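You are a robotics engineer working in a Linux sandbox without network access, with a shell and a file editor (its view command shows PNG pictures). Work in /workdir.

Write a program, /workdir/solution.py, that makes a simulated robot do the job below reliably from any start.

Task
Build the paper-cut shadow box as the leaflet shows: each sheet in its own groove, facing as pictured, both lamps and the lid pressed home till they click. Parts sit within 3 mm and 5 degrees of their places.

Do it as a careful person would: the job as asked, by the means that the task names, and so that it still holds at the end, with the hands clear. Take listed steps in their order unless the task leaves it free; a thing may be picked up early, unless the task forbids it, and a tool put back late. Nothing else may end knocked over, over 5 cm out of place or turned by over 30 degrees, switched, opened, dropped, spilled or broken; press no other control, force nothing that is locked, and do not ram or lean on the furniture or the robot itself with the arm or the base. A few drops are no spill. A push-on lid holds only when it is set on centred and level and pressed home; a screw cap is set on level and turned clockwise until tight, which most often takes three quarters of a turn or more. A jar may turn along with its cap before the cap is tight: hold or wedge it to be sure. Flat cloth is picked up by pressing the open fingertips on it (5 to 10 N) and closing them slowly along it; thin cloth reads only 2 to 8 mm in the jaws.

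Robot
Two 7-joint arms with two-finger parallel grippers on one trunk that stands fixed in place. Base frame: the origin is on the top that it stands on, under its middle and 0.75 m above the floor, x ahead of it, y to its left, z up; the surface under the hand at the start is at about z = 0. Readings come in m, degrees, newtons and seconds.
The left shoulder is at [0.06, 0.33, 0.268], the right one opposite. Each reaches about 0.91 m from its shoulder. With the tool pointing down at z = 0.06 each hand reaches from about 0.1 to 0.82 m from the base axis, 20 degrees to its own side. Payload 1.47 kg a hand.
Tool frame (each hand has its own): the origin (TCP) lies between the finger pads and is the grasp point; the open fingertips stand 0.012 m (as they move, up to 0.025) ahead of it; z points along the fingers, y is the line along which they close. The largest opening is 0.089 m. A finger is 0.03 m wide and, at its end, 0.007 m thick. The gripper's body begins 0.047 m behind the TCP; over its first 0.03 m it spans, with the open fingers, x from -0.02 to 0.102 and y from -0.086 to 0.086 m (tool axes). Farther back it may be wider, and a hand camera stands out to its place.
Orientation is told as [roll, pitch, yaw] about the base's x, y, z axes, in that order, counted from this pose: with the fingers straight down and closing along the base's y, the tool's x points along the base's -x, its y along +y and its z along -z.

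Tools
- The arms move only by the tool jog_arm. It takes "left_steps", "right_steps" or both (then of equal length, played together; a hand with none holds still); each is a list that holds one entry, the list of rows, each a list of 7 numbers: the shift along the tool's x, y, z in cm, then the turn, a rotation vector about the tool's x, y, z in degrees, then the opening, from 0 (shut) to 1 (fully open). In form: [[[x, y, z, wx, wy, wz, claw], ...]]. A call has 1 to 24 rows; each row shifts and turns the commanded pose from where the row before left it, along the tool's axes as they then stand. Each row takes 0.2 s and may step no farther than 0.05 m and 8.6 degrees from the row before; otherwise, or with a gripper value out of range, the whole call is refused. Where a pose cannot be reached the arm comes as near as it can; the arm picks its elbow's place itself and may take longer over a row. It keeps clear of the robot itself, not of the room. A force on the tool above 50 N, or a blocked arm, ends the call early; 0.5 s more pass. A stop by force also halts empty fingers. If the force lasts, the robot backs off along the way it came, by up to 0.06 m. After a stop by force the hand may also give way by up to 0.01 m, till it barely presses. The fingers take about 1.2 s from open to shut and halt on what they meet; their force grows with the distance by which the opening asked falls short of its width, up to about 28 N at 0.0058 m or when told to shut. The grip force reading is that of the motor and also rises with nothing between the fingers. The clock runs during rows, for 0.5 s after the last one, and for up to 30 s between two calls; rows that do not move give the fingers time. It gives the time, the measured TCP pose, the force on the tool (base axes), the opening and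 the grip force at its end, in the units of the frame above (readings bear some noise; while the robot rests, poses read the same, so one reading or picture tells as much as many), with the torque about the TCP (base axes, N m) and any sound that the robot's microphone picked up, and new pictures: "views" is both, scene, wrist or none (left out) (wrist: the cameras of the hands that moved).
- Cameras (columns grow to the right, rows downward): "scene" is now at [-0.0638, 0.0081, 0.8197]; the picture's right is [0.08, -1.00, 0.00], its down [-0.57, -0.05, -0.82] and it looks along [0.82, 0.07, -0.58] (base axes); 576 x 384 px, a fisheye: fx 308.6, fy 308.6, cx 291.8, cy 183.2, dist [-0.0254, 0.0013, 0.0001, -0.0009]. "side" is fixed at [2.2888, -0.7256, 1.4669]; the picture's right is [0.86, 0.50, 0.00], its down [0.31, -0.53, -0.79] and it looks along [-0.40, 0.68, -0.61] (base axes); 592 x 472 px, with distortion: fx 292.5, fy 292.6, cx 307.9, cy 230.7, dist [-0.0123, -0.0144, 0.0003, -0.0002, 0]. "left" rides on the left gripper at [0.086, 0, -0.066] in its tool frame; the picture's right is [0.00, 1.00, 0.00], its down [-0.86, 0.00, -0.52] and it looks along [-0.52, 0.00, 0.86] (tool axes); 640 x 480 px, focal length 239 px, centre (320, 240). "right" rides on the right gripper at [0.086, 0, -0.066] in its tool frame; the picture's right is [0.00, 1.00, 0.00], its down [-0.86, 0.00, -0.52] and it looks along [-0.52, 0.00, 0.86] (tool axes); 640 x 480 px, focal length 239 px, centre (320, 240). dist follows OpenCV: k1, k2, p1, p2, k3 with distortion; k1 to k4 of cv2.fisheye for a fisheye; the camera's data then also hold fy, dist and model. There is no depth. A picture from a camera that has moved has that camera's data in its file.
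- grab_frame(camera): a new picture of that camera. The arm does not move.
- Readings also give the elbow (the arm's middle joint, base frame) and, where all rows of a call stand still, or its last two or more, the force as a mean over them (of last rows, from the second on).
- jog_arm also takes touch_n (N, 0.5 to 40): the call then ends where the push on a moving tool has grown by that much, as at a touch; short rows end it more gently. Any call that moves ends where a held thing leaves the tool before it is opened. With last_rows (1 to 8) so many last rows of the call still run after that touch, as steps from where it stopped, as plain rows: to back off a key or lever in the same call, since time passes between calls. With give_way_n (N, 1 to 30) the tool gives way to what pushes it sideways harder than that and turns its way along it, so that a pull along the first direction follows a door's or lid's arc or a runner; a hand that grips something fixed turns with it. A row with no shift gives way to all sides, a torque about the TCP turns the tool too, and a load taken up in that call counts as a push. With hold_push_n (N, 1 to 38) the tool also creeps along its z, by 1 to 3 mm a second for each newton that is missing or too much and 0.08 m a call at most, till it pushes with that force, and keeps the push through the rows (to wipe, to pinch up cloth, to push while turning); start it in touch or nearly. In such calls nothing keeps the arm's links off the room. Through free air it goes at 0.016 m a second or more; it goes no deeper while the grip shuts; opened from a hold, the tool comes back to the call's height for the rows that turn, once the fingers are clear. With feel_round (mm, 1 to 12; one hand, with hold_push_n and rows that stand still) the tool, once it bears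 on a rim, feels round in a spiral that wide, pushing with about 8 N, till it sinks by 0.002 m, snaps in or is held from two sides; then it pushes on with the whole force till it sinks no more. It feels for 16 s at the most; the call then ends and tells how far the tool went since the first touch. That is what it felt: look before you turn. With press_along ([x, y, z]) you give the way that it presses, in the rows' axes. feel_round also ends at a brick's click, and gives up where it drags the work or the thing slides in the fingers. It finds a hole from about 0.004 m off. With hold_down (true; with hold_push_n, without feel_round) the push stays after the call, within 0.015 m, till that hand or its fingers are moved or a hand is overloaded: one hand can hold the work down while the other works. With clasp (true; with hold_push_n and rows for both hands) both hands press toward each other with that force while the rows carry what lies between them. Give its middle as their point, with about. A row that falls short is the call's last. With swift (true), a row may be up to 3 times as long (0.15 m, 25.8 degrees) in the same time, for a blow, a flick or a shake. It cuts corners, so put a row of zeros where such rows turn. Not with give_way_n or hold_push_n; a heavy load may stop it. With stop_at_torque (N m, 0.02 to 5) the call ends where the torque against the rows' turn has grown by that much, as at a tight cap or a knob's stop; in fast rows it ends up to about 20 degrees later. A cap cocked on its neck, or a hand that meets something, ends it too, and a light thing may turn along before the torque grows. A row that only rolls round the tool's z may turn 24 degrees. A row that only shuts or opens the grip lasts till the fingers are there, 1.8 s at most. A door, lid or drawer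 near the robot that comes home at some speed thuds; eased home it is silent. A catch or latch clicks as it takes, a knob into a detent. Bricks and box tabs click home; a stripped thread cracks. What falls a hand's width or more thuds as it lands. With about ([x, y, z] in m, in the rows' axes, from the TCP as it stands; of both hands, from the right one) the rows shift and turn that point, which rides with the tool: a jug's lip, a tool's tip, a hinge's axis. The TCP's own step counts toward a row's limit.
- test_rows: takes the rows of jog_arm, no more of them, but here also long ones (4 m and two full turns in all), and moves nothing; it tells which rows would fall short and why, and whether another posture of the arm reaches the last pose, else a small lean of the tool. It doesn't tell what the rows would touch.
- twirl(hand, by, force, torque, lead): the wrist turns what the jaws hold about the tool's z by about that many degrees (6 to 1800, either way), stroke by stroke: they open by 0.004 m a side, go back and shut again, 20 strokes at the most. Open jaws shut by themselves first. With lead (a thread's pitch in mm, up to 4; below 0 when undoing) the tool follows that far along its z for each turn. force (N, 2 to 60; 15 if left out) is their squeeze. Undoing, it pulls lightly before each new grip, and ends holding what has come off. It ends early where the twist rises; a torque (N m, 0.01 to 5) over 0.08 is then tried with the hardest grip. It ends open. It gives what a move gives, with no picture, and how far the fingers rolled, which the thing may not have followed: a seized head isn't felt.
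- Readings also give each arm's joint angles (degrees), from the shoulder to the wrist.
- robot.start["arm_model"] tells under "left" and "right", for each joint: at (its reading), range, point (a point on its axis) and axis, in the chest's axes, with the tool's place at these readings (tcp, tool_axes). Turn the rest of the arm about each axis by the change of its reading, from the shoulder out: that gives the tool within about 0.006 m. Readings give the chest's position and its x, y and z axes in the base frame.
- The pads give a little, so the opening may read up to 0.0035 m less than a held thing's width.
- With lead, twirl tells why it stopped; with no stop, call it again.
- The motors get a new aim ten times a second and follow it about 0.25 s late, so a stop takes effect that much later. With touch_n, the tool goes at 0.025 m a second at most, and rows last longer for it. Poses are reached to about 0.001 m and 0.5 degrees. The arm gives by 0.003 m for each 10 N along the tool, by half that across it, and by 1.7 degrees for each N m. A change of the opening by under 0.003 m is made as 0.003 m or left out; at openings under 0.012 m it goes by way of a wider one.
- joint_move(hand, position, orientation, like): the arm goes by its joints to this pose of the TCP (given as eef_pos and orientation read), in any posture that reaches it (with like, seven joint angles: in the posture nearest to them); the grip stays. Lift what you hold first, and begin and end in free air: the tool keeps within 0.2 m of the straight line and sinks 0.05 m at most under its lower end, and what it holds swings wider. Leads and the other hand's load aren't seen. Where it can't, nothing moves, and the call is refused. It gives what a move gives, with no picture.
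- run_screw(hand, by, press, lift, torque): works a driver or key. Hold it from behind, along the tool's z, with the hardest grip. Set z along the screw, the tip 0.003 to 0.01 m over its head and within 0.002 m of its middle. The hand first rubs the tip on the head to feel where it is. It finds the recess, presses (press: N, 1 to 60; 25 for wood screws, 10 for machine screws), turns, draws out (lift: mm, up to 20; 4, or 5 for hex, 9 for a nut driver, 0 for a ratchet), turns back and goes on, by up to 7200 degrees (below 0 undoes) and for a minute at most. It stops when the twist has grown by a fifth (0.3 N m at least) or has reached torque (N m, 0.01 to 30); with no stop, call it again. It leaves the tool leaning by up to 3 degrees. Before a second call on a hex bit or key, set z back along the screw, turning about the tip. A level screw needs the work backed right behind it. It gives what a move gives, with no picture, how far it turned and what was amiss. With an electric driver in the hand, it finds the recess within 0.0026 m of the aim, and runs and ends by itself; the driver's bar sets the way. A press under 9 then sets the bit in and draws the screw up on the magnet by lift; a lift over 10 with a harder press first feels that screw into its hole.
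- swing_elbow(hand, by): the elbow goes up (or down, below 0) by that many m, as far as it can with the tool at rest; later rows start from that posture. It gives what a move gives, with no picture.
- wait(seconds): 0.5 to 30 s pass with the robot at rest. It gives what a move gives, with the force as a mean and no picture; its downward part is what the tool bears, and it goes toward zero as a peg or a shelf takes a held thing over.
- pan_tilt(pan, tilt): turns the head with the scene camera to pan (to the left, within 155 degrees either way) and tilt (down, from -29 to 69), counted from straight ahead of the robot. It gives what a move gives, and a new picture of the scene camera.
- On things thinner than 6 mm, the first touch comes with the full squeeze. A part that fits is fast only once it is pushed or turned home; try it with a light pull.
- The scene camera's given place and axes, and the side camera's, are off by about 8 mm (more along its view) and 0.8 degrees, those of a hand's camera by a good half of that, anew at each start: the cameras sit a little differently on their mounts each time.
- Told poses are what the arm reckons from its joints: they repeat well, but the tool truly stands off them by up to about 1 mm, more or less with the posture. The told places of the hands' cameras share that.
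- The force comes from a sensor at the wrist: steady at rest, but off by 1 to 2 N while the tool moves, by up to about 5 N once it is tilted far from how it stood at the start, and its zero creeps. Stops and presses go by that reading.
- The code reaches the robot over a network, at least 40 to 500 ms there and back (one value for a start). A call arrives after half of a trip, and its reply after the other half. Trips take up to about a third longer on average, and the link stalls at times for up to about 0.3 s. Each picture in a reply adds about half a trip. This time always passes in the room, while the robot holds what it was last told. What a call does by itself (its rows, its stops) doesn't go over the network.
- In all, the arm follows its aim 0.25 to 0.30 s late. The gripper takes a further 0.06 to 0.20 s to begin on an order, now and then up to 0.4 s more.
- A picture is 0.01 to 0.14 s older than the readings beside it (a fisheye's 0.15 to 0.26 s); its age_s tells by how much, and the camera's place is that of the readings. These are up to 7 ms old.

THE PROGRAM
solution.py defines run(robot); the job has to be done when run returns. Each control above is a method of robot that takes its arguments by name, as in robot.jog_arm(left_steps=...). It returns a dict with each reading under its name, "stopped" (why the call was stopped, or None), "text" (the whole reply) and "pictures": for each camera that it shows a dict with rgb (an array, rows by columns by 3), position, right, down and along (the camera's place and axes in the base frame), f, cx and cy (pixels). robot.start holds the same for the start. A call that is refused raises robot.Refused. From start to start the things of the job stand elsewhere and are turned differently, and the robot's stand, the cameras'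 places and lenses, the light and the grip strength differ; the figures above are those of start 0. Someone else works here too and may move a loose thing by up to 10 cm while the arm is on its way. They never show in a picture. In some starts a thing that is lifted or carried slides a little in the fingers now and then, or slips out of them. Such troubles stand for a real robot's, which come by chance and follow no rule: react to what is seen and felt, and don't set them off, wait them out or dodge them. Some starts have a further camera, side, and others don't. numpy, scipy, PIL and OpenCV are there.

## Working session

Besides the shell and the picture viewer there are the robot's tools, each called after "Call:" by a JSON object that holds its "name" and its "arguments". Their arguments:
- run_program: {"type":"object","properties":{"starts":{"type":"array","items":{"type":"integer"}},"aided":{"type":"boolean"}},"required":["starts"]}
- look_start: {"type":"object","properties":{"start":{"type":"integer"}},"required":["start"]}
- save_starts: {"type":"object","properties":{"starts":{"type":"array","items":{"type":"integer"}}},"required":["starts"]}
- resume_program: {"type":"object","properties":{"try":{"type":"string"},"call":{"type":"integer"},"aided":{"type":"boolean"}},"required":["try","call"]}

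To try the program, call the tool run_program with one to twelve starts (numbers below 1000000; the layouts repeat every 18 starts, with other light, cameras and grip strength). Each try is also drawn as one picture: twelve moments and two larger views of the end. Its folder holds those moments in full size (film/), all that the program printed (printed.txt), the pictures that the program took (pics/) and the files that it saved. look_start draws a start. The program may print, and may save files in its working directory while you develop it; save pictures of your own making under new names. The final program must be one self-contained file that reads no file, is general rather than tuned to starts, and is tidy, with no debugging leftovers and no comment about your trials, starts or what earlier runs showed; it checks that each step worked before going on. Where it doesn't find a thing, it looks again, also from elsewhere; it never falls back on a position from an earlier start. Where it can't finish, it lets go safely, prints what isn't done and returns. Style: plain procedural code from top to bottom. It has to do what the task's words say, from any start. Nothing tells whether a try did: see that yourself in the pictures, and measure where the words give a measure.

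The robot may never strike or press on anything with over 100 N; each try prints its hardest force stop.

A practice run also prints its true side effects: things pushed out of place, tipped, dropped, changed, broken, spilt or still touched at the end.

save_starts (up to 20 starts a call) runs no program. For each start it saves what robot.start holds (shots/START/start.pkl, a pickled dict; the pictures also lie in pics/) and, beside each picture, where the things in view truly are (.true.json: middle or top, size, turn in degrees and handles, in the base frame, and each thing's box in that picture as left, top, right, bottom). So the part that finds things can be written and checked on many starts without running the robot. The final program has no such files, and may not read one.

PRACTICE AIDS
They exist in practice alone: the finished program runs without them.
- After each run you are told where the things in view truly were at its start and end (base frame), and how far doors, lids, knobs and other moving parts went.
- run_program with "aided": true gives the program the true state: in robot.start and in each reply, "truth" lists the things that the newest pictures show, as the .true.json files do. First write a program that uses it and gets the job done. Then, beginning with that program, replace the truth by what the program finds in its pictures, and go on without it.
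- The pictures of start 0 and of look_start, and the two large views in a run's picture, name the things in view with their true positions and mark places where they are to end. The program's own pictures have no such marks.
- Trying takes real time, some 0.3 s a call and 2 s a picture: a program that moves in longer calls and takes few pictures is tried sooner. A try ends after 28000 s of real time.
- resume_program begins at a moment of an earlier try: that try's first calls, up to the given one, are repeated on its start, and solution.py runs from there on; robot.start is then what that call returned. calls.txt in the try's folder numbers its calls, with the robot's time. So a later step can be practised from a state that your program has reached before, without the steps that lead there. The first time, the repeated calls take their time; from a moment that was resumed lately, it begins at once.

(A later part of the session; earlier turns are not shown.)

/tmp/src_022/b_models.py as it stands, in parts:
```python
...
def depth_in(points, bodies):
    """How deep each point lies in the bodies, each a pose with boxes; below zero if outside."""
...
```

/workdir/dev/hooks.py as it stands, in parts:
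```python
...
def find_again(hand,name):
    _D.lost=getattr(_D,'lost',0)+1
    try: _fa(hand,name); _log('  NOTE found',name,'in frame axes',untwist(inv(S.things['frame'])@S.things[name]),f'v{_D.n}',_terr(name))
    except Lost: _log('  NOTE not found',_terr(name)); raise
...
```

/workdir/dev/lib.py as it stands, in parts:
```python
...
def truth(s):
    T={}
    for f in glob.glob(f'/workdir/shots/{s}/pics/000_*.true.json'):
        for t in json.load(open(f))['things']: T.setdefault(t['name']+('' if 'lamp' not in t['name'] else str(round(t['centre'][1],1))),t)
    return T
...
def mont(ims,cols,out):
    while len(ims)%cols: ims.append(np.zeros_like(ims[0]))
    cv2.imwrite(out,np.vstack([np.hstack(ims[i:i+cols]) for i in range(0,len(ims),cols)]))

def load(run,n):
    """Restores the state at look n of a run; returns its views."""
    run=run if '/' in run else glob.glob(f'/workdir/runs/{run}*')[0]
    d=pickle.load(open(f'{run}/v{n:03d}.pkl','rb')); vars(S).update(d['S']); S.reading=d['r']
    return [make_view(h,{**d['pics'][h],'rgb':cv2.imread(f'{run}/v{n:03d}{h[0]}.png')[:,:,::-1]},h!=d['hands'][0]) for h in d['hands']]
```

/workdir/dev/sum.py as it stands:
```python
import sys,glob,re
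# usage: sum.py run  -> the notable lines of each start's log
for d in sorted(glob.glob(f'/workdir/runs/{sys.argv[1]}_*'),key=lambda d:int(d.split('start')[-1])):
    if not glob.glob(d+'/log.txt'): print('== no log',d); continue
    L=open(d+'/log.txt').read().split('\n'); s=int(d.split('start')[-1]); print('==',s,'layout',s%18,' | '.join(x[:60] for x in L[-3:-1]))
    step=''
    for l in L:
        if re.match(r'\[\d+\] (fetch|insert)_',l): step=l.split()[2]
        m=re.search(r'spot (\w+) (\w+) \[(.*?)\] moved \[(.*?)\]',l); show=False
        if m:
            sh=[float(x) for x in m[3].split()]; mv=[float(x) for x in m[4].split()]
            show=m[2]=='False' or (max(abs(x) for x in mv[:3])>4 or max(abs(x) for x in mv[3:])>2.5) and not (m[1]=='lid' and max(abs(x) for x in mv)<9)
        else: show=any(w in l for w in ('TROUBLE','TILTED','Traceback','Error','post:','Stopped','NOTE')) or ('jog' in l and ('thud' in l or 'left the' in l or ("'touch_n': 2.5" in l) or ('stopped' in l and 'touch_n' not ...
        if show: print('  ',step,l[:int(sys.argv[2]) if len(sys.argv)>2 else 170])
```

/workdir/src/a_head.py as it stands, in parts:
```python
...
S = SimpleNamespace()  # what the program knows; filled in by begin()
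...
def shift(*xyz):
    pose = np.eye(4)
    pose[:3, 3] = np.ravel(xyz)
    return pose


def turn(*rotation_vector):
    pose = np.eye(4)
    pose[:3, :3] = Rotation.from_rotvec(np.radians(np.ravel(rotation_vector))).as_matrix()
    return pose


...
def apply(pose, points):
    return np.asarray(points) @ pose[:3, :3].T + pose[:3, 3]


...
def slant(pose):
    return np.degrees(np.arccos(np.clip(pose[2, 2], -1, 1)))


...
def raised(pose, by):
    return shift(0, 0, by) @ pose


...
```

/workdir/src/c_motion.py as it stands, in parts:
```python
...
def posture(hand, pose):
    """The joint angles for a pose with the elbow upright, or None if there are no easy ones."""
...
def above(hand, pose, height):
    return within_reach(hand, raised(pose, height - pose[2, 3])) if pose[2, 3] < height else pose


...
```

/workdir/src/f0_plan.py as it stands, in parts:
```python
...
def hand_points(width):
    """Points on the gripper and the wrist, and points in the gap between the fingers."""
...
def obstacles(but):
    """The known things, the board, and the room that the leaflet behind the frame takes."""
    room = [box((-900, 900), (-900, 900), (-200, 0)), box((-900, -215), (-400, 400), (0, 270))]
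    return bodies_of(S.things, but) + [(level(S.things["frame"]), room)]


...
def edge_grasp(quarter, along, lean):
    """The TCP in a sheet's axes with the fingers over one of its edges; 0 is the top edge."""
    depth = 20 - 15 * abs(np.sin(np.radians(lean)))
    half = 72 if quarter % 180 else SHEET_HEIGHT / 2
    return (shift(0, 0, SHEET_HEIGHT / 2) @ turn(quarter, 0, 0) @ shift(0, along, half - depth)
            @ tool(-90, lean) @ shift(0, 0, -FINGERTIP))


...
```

```bash
cd /workdir; python dev/sum.py 025 260 | grep -v "TROUBLE in fetch_sheet\|heard: thud" | sed 's/ in frame axes//; s/array//; s/  */ /g' | cut -c1-250
```

```text
== 0 layout 0 Not done: purple mountain, green hill, blue boat, black fir, | rss 310 cpu 32 el [394, 471] t 412
 purple [255] NOTE dropped purple mountain [ 6. -147. 135.]
 purple [282] NOTE found purple mountain [ -8.4 -180.2 51.4 62.6 -34.9 22.5] v32 ([0.601, -0.181, 0.08], 71, 'err', ([-0., 1., 1.]))
 purple [282] TROUBLE in stand_up : the fingers cannot get at it where it lies
 purple [312] NOTE found purple mountain [ -8.4 -180.3 51.5 62.6 -34.7 22.6] v36 ([0.601, -0.181, 0.08], 71, 'err', ([-0., 1., 1.]))
 purple [312] TROUBLE in stand_up : the fingers cannot get at it where it lies
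 purple [343] NOTE found purple mountain [ -8.4 -180.4 51.4 62.5 -34.8 22.5] v40 ([0.601, -0.181, 0.08], 71, 'err', ([-0., 1., 1.]))
 purple [343] TROUBLE in stand_up : the fingers cannot get at it where it lies
 purple [371] NOTE found purple mountain [ -8.3 -180.2 51.3 62.5 -34.7 22.5] v44 ([0.601, -0.181, 0.08], 71, 'err', ([-0., 2., 1.]))
 purple [371] TROUBLE in stand_up : the fingers cannot get at it where it lies
 purple [400] NOTE found purple mountain [ -8.5 -180.1 51.4 62.5 -34.7 22.6] v48 ([0.601, -0.181, 0.08], 71, 'err', ([-0., 2., 1.]))
 purple [400] TROUBLE in stand_up : the fingers cannot get at it where it lies
 purple Stopped: the purple mountain would not go in.
== 2 layout 2 Not done: green hill, blue boat, black fir, gold pane, lid | rss 310 cpu 42 el [374, 373] t 626
 purple [301] NOTE dropped purple mountain [ 44. -230. 136.]
 purple [333] NOTE found purple mountain [ 44.7 -222. 18.7 15.3 -0.1 1.3] v35 ([0.668, -0.233, 0.083], 15, 'err', ([ 0., 1., -0.]))
 purple [333] NOTE plan slants 0 15 goal [-135. 0. 0. 0. -0. -0.]
 purple [398] NOTE found purple mountain [-145. -238.8 -0.4 0. 0.1 -0.2] v39 ([0.479, -0.246, 0.067], 0, 'err', ([ 0., 1., -1.]))
 green [459] NOTE dropped green hill [ 20. -147. 135.]
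 green [489] NOTE found green hill [ -7.3 -183.2 50.6 62.3 -35. 22.5] v47 ([0.601, -0.234, 0.08], 71, 'err', ([0., 1., 0.]))
 green [489] TROUBLE in stand_up : the fingers cannot get at it where it lies
 green [520] NOTE found green hill [ -7.1 -183.3 50.5 62.3 -35.3 22.3] v51 ([0.601, -0.234, 0.08], 71, 'err', ([ 0., 1., -0.]))
 green [520] TROUBLE in stand_up : the fingers cannot get at it where it lies
 green [550] NOTE found green hill [ -7.3 -183.3 50.2 62.1 -35.1 22.5] v55 ([0.601, -0.234, 0.08], 71, 'err', ([ 0., 1., -0.]))
 green [550] TROUBLE in stand_up : the fingers cannot get at it where it lies
 green [582] NOTE found green hill [ -7.2 -183.4 50.3 62.2 -35.1 22.3] v59 ([0.601, -0.234, 0.08], 71, 'err', ([ 0., 1., -0.]))
 green [582] TROUBLE in stand_up : the fingers cannot get at it where it lies
 green [613] NOTE found green hill [ -7.2 -183.3 50.1 62.2 -35. 22.3] v63 ([0.601, -0.234, 0.08], 71, 'err', ([ 0., 1., -0.]))
 green [613] TROUBLE in stand_up : the fingers cannot get at it where it lies
 green Stopped: the green hill would not go in.
== 4 layout 4 Not done: orange sunset, purple mountain, green hill, blue b | rss 310 cpu 23 el [393, 437] t 415
 orange [222] NOTE dropped orange sunset [ -6. -111. 135.]
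 orange [247] NOTE found orange sunset [ -60.5 -239.6 121.7 158.8 -4.6 25.4] v31 ([0.531, -0.21, 0.083], 154, 'err', ([-1., 0., 0.]))
 orange [247] NOTE plan slants 31 45 goal [ 0. -11. 72. 90. -0. 0.]
 orange [267] TROUBLE in stand_up : the fingers did not get it
 orange [289] NOTE found orange sunset [ -60.6 -239.4 121.2 158.4 -4.5 26.7] v35 ([0.532, -0.21, 0.083], 153, 'err', ([-1., 0., 0.]))
 orange [289] NOTE plan slants 31 45 goal [ 0. -11. 72. 90. -0. 0.]
 orange [316] swing right NOTE held [ -5. -20. -1. 124. 31. 64. -115.] -> [ 31. 20. 0. 79. -40. 102. -64.] [ 0. -0. -1. -0. 0. -0.] []
 orange [352] NOTE found orange sunset [ -8. -251.6 72.4 89.9 1.7 -2.1] v39 ([0.57, -0.256, 0.084], 90, 'err', ([-1., -0., -1.]))
 orange [352] NOTE plan slants 45 45 goal [0. 0. 0. 0. 0. 0.]
 orange [382] jog r {} [532.5 30.6 267.5] F [0.2, 0.6, 1.6] T [-0.23, -0.05, -0.02] op 2.4 ['right hand out of reach, approached as far as the arm can: row 12 (row 12: the arm would meet the other arm; short by 0.021 m and 5.0 degrees)']
 orange [383] jog r {} [532.2 30.8 267.3] F [-0.3, 1.1, 2.4] T [-0.18, -0.08, 0.0] op 2.4 ['right hand out of reach, approached as far as the arm can: row 1 (row 1: the arm would meet the other arm; short by 0.021 m and 5.0 degrees)']
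 orange [384] jog r {} [532.2 30.8 267.3] F [0.1, 1.1, 2.4] T [-0.19, -0.02, -0.04] op 2.4 ['right hand out of reach, approached as far as the arm can: row 1 (row 1: the arm would meet the other arm; short by 0.021 m and 4.0 degrees)']
 orange [384] TROUBLE in insert_sheet : the arm does not get there
 orange [386] jog r {} [532.2 30.8 267.3] F [0.0, 1.2, 2.3] T [-0.21, -0.04, -0.02] op 2.4 ['right hand out of reach, approached as far as the arm can: row 1 (row 1: the arm would meet the other arm; short by 0.021 m and 4.0 degrees)']
 orange [387] jog r {} [532.2 30.8 267.3] F [0.1, 1.2, 2.4] T [-0.21, -0.02, -0.04] op 2.4 ['right hand out of reach, approached as far as the arm can: row 1 (row 1: the arm would meet the other arm; short by 0.021 m and 4.0 degrees)']
 orange [388] jog r {} [532.2 30.7 267.3] F [-0.1, 1.0, 2.0] T [-0.2, -0.06, -0.01] op 2.4 ['right hand out of reach, approached as far as the arm can: row 1 (row 1: the arm would meet the other arm; short by 0.021 m and 4.0 degrees)']
 orange [388] TROUBLE in insert_sheet : the arm does not get there
 orange [390] jog r {} [532.3 30.7 267.2] F [0.1, 1.1, 2.2] T [-0.22, -0.04, -0.03] op 2.4 ['right hand out of reach, approached as far as the arm can: row 1 (row 1: the arm would meet the other arm; short by 0.021 m and 4.0 degrees)']
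 orange [390] jog r {} [532.3 30.7 267.2] F [0.2, 1.0, 2.4] T [-0.19, -0.02, -0.04] op 2.4 ['right hand out of reach, approached as far as the arm can: row 1 (row 1: the arm would meet the other arm; short by 0.021 m and 4.0 degrees)']
 orange [391] jog r {} [532.3 30.7 267.2] F [0.0, 0.9, 2.8] T [-0.14, -0.03, -0.01] op 2.4 ['right hand out of reach, approached as far as the arm can: row 1 (row 1: the arm would meet the other arm; short by 0.021 m and 4.0 degrees)']
 orange [391] TROUBLE in insert_sheet : the arm does not get there
 orange Stopped: the orange sunset would not go in.
 orange [393] jog l {} [428.8 42.4 320.1] F [0.4, 0.6, 0.0] T [-0.07, 0.05, -0.05] op 88.8 ['left hand out of reach, approached as far as the arm can: row 1 (row 1: the arm would meet the other arm; short by 0.01 m and 0.0 degrees)']
 orange [394] jog l {} [434. 77.8 321.6] F [0.6, 0.5, 0.0] T [-0.05, 0.08, -0.03] op 88.8 ['left hand out of reach, approached as far as the arm can: row 2 (row 2: the arm would meet the other arm; short by 0.02 m and 5.0 degrees)']
 orange [395] jog l {} [434.3 77.6 321.3] F [0.3, 0.6, 0.1] T [-0.08, 0.05, -0.04] op 88.8 ['left hand out of reach, approached as far as the arm can: row 1 (row 1: the arm would meet the other arm; short by 0.025 m and 7.0 degrees)']
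 orange [398] swing right NOTE held [ 33. 46. 47. 41. -62. 119. 144.] -> [ 36. 26. -0. 71. -39. 107. 118.] [-0. 0. 0. 0. -0. -0.] []
== 8 layout 8 The shadow box is built. | rss 310 cpu 27 el [367, 373] t 529
 purple [244] NOTE dropped purple mountain [ 7. 0. 132.]
 purple [268] NOTE found purple mountain [ 5.9 0. 12.1 0.2 -0. 0. ] v33 ([0.567, 0.001, 0.079], 0, 'err', ([-0., -0., -1.]))
 lid [403] v48 spot lid False [54. 10. 95.] moved [ 0. -0. 0. -0. -0. 0.] 0.5s
 lid [403] TROUBLE in fetch_lid : the lid is not where it was
 lid [431] NOTE found lid [ 4.1 219. 1.4 0.1 0.2 -82.2] v52 None
 lid [452] jog l {} [552.2 211.7 204.2] F [-0.1, -0.7, -0.9] T [0.11, 0.0, -0.03] op 0.0 ['stopped in row 5 (left hand): the held thing left the tool; the commanded pose is now the measured one']
 lid [452] TROUBLE in insert_lid : the lid is not where it was
 lid [480] NOTE found lid [ 4.8 218.7 1.3 0.1 0.2 -81.2] v58 None
== 10 layout 10 Not done: green hill, blue boat, black fir, gold pane, lid | rss 310 cpu 56 el [429, 391] t 677
 white [195] NOTE dropped white diffuser [ -81. -229. 135.]
 white [219] NOTE found white diffuser [ -82.1 -207.4 22.4 17.5 -0.1 0.2] v25 ([0.49, -0.178, 0.085], 18, 'err', ([1., 0., 1.]))
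 white [219] NOTE plan slants 2 15 goal [-135. 0. 0. 0. -0. 0.]
 white [275] NOTE found white diffuser [-143.6 -239.1 0.5 0.1 -0.4 -0.1] v29 ([0.429, -0.197, 0.067], 0, 'err', ([ 1., 0., -0.]))
 green [382] NOTE dropped green hill [ 19. -109. 134.]
 green [406] NOTE found green hill [ 19.4 -248.2 128.7 159.2 -0. 0.2] v44 ([0.596, -0.215, 0.088], 159, 'err', ([0., 1., 0.]))
 green [406] NOTE plan slants 39 30 goal [ 0. -11. 72. 90. -0. 0.]
 green [464] NOTE found green hill [ -4.5 -251.3 71.5 90. 4.1 -4.2] v48 ([0.574, -0.255, 0.083], 90, 'err', ([ 1., 1., -1.]))
 green [464] NOTE plan slants 45 45 goal [ 0. 0. -0. 0. -0. 0.]
 green [484] TROUBLE in stand_up : it is caught where it lies
 green [510] NOTE found green hill [ -4.1 -252.6 71. 90. 3.9 -4.1] v52 ([0.574, -0.257, 0.083], 90, 'err', ([ 1., 2., -1.]))
 green [510] NOTE plan slants 45 45 goal [ 0. 0. -0. 0. -0. 0.]
 green [530] TROUBLE in stand_up : it is caught where it lies
 green [555] NOTE found green hill [ -4.3 -253.8 71.3 90. 4.1 -4. ] v56 ([0.574, -0.258, 0.083], 90, 'err', ([ 1., 1., -1.]))
 green [555] NOTE plan slants 45 45 goal [ 0. 0. -0. 0. -0. 0.]
 green [575] TROUBLE in stand_up : it is caught where it lies
 green [603] NOTE found green hill [ -3.9 -254.2 71.3 90. 4. -4.1] v60 ([0.575, -0.258, 0.083], 90, 'err', ([ 0., 1., -1.]))
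 green [603] NOTE plan slants 45 45 goal [ 0. 0. -0. 0. -0. 0.]
 green [623] TROUBLE in stand_up : it is caught where it lies
 green [648] NOTE found green hill [ -3.3 -254.9 71.2 90. 4. -3.9] v64 ([0.575, -0.259, 0.083], 90, 'err', ([ 1., 1., -1.]))
 green [648] NOTE plan slants 45 45 goal [ 0. 0. -0. 0. -0. 0.]
 green [668] TROUBLE in stand_up : it is caught where it lies
 green Stopped: the green hill would not go in.
== 11 layout 11 The shadow box is built. | rss 310 cpu 36 el [392, 503] t 743
 black [358] NOTE dropped black fir [ 13. -226. 137.]
 black [384] NOTE found black fir [ 13.3 -220.6 17.7 15.6 -0.3 0.8] v46 ([0.586, -0.283, 0.083], 16, 'err', ([ 1., -1., -2.]))
 black [384] NOTE plan slants 1 15 goal [-45. 0. 0. -0. 0. -0.]
 black [442] NOTE found black fir [ -54.6 -240.3 -1. 0.1 1.2 0. ] v50 ([0.52, -0.292, 0.067], 1, 'err', ([ 1., -0., -2.]))
 gold [500] NOTE dropped gold pane [ 59. -73. 134.]
 gold [527] NOTE found gold pane [50.8 68. 83.8 89.7 -4.1 5. ] v59 ([0.61, -0.034, 0.095], 90, 'err', ([ 1., 1., -1.]))
 gold [527] NOTE plan slants 45 45 goal [-45. 0. 0. -0. 0. -0.]
 gold [548] swing right NOTE held [ 19. 12. -12. 93. 50. 73. 78.] -> [ 36. 12. -2. 90. -38. 102. 120.] [ 0. 0. -0. -0. -0. -0.] []
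 gold [588] NOTE found gold pane [ -53.8 -178.4 -0.4 0.1 -2.2 0.1] v63 ([0.514, -0.23, 0.067], 178, 'err', ([ 0., -0., -2.]))
 gold [588] NOTE plan slants 2 0 goal [-45. 0. 0. -0. 0. -0.]
 gold [646] NOTE found gold pane [ -53.6 -240.5 -0.1 -0.1 -2.2 0.2] v67 ([0.517, -0.292, 0.067], 178, 'err', ([ 1., -0., -2.]))
== 14 layout 14 The shadow box is built. | rss 310 cpu 35 el [388, 472] t 662
 white [186] NOTE dropped white diffuser [-20. -74. 133.]
 white [211] NOTE found white diffuser [-29.5 -51.9 83.3 -89.7 -5.9 -6. ] v28 ([0.481, -0.049, 0.095], 90, 'err', ([-0., 1., 0.]))
 white [211] NOTE plan slants 45 45 goal [-135. 0. -0. 0. 0. -0.]
 white [236] swing right NOTE held [ 52. 28. 3. 66. -36. 116. -43.] -> [ -33. -14. -2. 118. 35. 105. -128.] [ 0. -0. -0. -0. 0. -0.] []
 white [269] NOTE found white diffuser [-246.9 -95.7 55.8 -87. -25.9 -22. ] v32 ([0.379, -0.295, 0.067], 0, 'err', ([-115., 191., 1.]))
 white [269] TROUBLE in stand_up : the fingers cannot get at it where it lies
 white [295] NOTE found white diffuser [-145.8 -237.8 -0.8 0.2 0.2 -0. ] v36 ([0.379, -0.295, 0.067], 0, 'err', ([-1., -0., -0.]))
 orange [355] NOTE dropped orange sunset [ -7. -147. 134.]
 orange [381] NOTE found orange sunset [ -13. -215.9 72.4 90.2 -0.2 1.5] v47 ([0.514, -0.321, 0.084], 90, 'err', ([-1., 1., -1.]))
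 orange [381] NOTE plan slants 45 45 goal [ 0. 0. -0. 0. 0. -0.]
 orange [403] swing right NOTE held [ -4. 10. -26. 93. 42. 104. 56.] -> [ 26. 5. 3. 99. -40. 98. 117.] [ 0. -0. -0. -0. -0. -0.] []
 orange [437] NOTE found orange sunset [ -10.6 -239.9 0.3 0.1 0.2 -0. ] v51 ([0.514, -0.29, 0.067], 0, 'err', ([-1., 1., -1.]))
== 24 layout 6 Not done: blue boat, black fir, gold pane, lid | rss 310 cpu 26 el [362, 376] t 470
 blue [318] NOTE dropped blue boat [ 32. -74. 133.]
 blue [345] NOTE found blue boat [113.8 -42.1 7.7 -65.6 75.2 76. ] v43 ([0.723, 0.02, 0.019], 90, 'err', ([-0., -1., 0.]))
 blue [345] TROUBLE in stand_up : the fingers cannot get at it where it lies
 blue [374] NOTE found blue boat [113.6 -42. 7.4 -65.5 75. 76.1] v47 ([0.723, 0.02, 0.019], 90, 'err', ([-0., -0., 0.]))
 blue [374] TROUBLE in stand_up : the fingers cannot get at it where it lies
 blue [403] NOTE found blue boat [113.8 -42.1 7.9 -65.6 75.1 76.1] v51 ([0.723, 0.02, 0.019], 90, 'err', ([-0., -1., 0.]))
 blue [403] TROUBLE in stand_up : the fingers cannot get at it where it lies
 blue [431] NOTE found blue boat [113.7 -41.9 7.6 -65.6 75. 76. ] v55 ([0.723, 0.02, 0.019], 90, 'err', ([-0., -0., 0.]))
 blue [431] TROUBLE in stand_up : the fingers cannot get at it where it lies
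 blue [459] NOTE found blue boat [114. -42.1 7.8 -65.6 75.1 76. ] v59 ([0.723, 0.02, 0.019], 90, 'err', ([ 0., -1., 0.]))
 blue [459] TROUBLE in stand_up : the fingers cannot get at it where it lies
 blue Stopped: the blue boat would not go in.
```

```bash
cd /workdir; grep -A7 "NOTE plan slants 45 45" runs/025_start4/log.txt | cut -c1-260; grep -A3 "NOTE plan slants 45 45" runs/025_start10/log.txt | head -5 | cut -c1-260; cd dev; python - <<'E'
from lib import *
ims=[]
for run,ns in (('025_start0',(33,34,35)),('025_start10',(49,50,51))):
    for n in ns:
        v=load(run,n)[0]; ims.append(cv2.resize(np.uint8(v.image)[40:400,80:560,::-1],None,fx=1.4,fy=1.4))
mont(ims,3,'/workdir/view/a.png')
E
```

```text
[352]   NOTE plan slants 45 45 goal [0. 0. 0. 0. 0. 0.]
[371] set_aside right
The orange sunset: it found no way there; nothing moved.
[374] insert_sheet orange sunset
[382]   jog r {} [532.5  30.6 267.5] F [0.2, 0.6, 1.6] T [-0.23, -0.05, -0.02] op 2.4 ['right hand out of reach, approached as far as the arm can: row 12 (row 12: the arm would meet the other arm; short by 0.021 m and 5.0 degrees)']
[383]   jog r {} [532.2  30.8 267.3] F [-0.3, 1.1, 2.4] T [-0.18, -0.08, 0.0] op 2.4 ['right hand out of reach, approached as far as the arm can: row 1 (row 1: the arm would meet the other arm; short by 0.021 m and 5.0 degrees)']
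[384]   jog r {} [532.2  30.8 267.3] F [0.1, 1.1, 2.4] T [-0.19, -0.02, -0.04] op 2.4 ['right hand out of reach, approached as far as the arm can: row 1 (row 1: the arm would meet the other arm; short by 0.021 m and 4.0 degrees)']
[384]   TROUBLE in insert_sheet : the arm does not get there
[464]   NOTE plan slants 45 45 goal [ 0.  0. -0.  0. -0.  0.]
[481]   jog r {'touch_n': 6} [ 579.7 -317.1  111.1] F [-7.1, 1.0, 4.7] T [0.04, -0.19, -0.29] op 2.3 ['stopped in row 4']
[484]   TROUBLE in stand_up : it is caught where it lies
[484]   TROUBLE in fetch_sheet : it is caught where it lies
--
```

View /workdir/view/a.png

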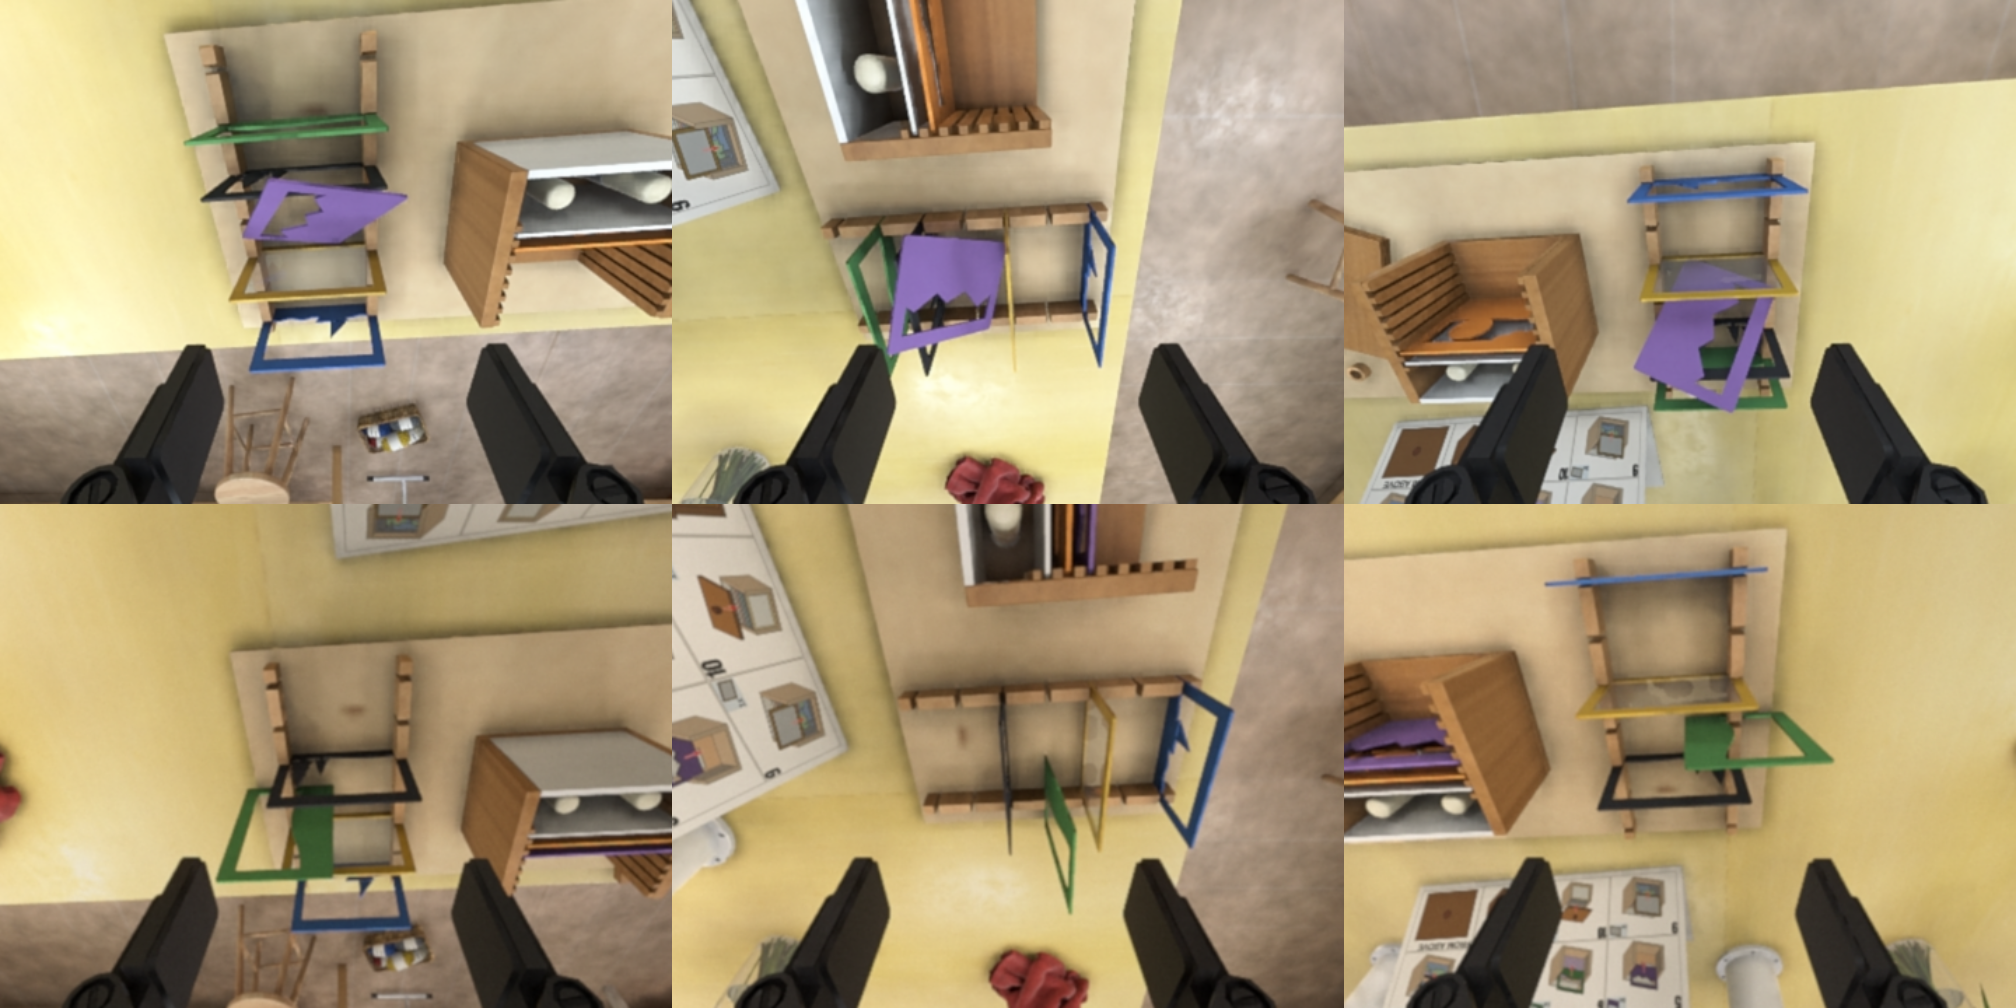

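```bash
cd /workdir/dev; cat > t.py <<'E'
from lib import *
import collections
load('025_start0',33); name='purple mountain'; P=S.things[name]; print(P.round(2))
points,gap=hand_points(18); others=obstacles(name); C=collections.Counter()
for a in (0,18,-18,36,-36,54,-54):
  for q in range(0, 360, 90 if abs(a) < 40 else 180):
    for l in range(-60,61,15):
      for r in (0,180):
        pose=P@edge_grasp(q,a,l)@turn(0,0,r); back=pose@shift(0,0,-35)
        if pose[2,2]>-.2: C['flat']+=1; continue
        if depth_in(apply(pose,gap),others).max()>-2: C['gap']+=1; continue
        d=[max(depth_in(apply(at,points),[b]).max() for at in (pose,back,raised(back,40))) for b in obstacles(None)]
        if max(d)>-2: C[(list(S.things)+['room'])[int(np.argmax(d))]]+=1; continue
        print(q,a,l,r,round(180-slant(pose)),posture('right',pose),posture('right',above('right',back,350)))
print(C)
E
python t.py | head -40
```

```text
[[   0.77   -0.6    -0.21  612.35]
 [   0.05    0.38   -0.92 -128.74]
 [   0.63    0.7     0.32   62.82]
 [   0.      0.      0.      1.  ]]
Counter({'flat': 254, 'gap': 110, 'room': 54, 'black fir': 9, 'frame': 5})
```

```bash
cd /workdir/dev; python - <<'E'
from lib import *
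for s in range(18):
    T=truth(s); f=T.get('grooved frame'); l=T.get('leaflet')
    if l and f:
        F=shift(1000*np.array(f['centre'][:2]+[0]))@turn(0,0,f['yaw']-90)
        print(s,apply(inv(F),1000*np.array(l['centre'])).round(),l['size'],l['yaw']-f['yaw'],l.get('tilt'))
E
python - <<'E'
import cv2,numpy as np
a=cv2.imread('/workdir/runs/024_start18/v058r.png'); b=cv2.imread('/workdir/shots/5/pics/000_scene.png'); c=cv2.imread('/workdir/shots/5/pics/000_left.png')
cv2.imwrite('/workdir/view/a.png',np.hstack([a,cv2.resize(b,(720,480)),c]))
E
```

```text
0 [-319.   67.  133.] [0.42, 0.193, 0.265] 4.0 0
1 [-324.  -18.  133.] [0.42, 0.193, 0.265] 1.0 0
2 [-345.   33.  133.] [0.42, 0.193, 0.265] -1.0 0
3 [-355.  -55.  133.] [0.42, 0.193, 0.265] 9.0 0
4 [-344.  -76.  133.] [0.42, 0.193, 0.265] -4.0 0
5 [-311.  163.   39.] [0.42, 0.193, 0.265] -274.0 116
6 [-338.   90.  133.] [0.42, 0.193, 0.265] -5.0 0
7 [-331.   15.  133.] [0.42, 0.193, 0.265] 1.0 0
8 [-330.   50.  133.] [0.42, 0.193, 0.265] -7.0 0
9 [-335.  -48.  133.] [0.42, 0.193, 0.265] -7.0 0
10 [-355.  -34.  133.] [0.42, 0.193, 0.265] 4.0 0
11 [-345.   88.  133.] [0.42, 0.193, 0.265] 5.0 0
12 [-322.  -68.  133.] [0.42, 0.193, 0.265] 0.0 0
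13 [-321.   55.  133.] [0.42, 0.193, 0.265] -4.0 0
14 [-319.  107.  133.] [0.42, 0.193, 0.265] 4.0 0
15 [-318.   -9.  133.] [0.42, 0.193, 0.265] -2.0 0
16 [-331.   81.  133.] [0.42, 0.193, 0.265] 0.0 0
17 [-335.  101.  133.] [0.42, 0.193, 0.265] 7.0 0
```

View /workdir/view/a.png

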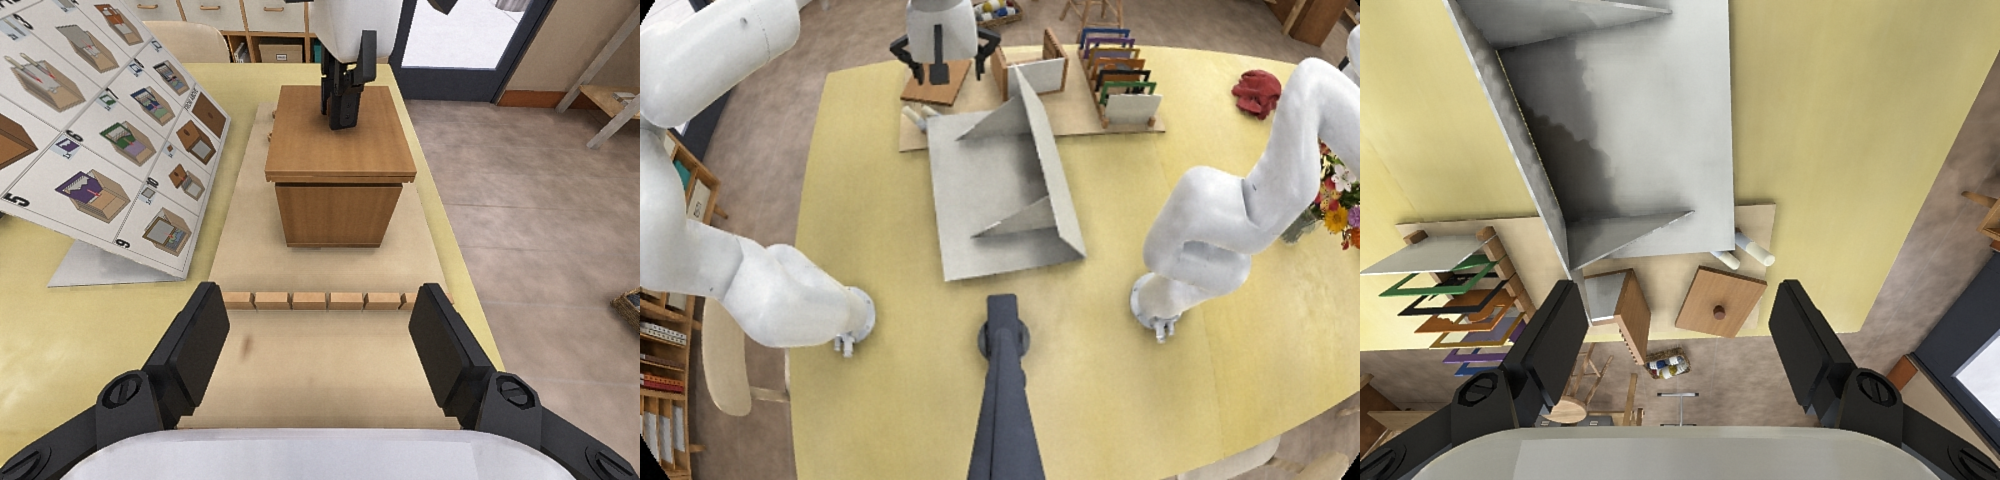

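```bash
cd /workdir/dev; python - <<'E'
from lib import *
for s in (5,23,41,59):
    T=truth(s); print(s)
    for n,t in T.items():
        if 'cutout' not in n and 'pane' not in n and 'bouquet' not in n and 'jar' not in n: print('  ',n,t.get('centre'),t.get('yaw'),t.get('tilt'),t.get('foot_top_z'))
E
ls ../shots/5/pics; python - <<'E'
import cv2,numpy as np
ims=[cv2.resize(cv2.imread(f'/workdir/shots/{s}/pics/000_left.png')[150:400,100:500],None,fx=2.4,fy=2.4,interpolation=cv2.INTER_CUBIC) for s in (5,41)]
ims2=[cv2.resize(cv2.imread(f'/workdir/shots/{s}/pics/000_scene.png')[10:160,190:430],None,fx=4,fy=4,interpolation=cv2.INTER_CUBIC) for s in (5,41)]
cv2.imwrite('/workdir/view/a.png',np.vstack([np.hstack(ims),np.hstack(ims2)]))
E
```

```text
5
   grooved frame [0.691, -0.095, 0.074] 102.0 0 [0.012, 0.136]
   white diffuser [0.529, -0.347, 0.067] 93.0 0 [0.012, 0.122]
   battery lamp0.1 [0.56, 0.146, 0.023] 138.0 90 [0.008, 0.037]
   battery lamp0.2 [0.521, 0.19, 0.063] 91.0 22 [0.013, 0.113]
   oak lid [0.706, 0.155, 0.031] 163.0 0 [0.012, 0.051]
   leaflet [0.353, 0.0, 0.039] -172.0 116 [-0.112, 0.191]
23
   grooved frame [0.691, -0.095, 0.074] 102.0 0 [0.012, 0.136]
   white diffuser [0.529, -0.347, 0.067] 93.0 0 [0.012, 0.122]
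   battery lamp0.1 [0.56, 0.146, 0.023] 138.0 90 [0.008, 0.037]
   battery lamp0.2 [0.521, 0.19, 0.063] 91.0 22 [0.013, 0.113]
   oak lid [0.706, 0.155, 0.031] 163.0 0 [0.012, 0.051]
   leaflet [0.353, 0.0, 0.039] -172.0 116 [-0.112, 0.191]
41
   grooved frame [0.691, -0.095, 0.074] 102.0 0 [0.012, 0.136]
   white diffuser [0.529, -0.347, 0.067] 93.0 0 [0.012, 0.122]
   battery lamp0.1 [0.56, 0.146, 0.023] 138.0 90 [0.008, 0.037]
   battery lamp0.2 [0.521, 0.19, 0.063] 91.0 22 [0.013, 0.113]
   oak lid [0.706, 0.155, 0.031] 163.0 0 [0.012, 0.051]
   leaflet [0.353, 0.0, 0.039] -172.0 116 [-0.112, 0.191]
59
   grooved frame [0.691, -0.095, 0.074] 102.0 0 [0.012, 0.136]
   white diffuser [0.529, -0.347, 0.067] 93.0 0 [0.012, 0.122]
   battery lamp0.1 [0.56, 0.146, 0.023] 138.0 90 [0.008, 0.037]
   battery lamp0.2 [0.521, 0.19, 0.063] 91.0 22 [0.013, 0.113]
   oak lid [0.706, 0.155, 0.031] 163.0 0 [0.012, 0.051]
   leaflet [0.353, 0.0, 0.039] -172.0 116 [-0.112, 0.191]
   shadow box board [0.65, -0.1, 0.021] 93.0 0 [0.0, 0.042]
000_left.json
000_left.png
000_left.true.json
000_right.json
000_right.png
000_right.true.json
000_scene.json
000_scene.png
000_scene.true.json
000_side.json
000_side.png
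000_side.true.json
```

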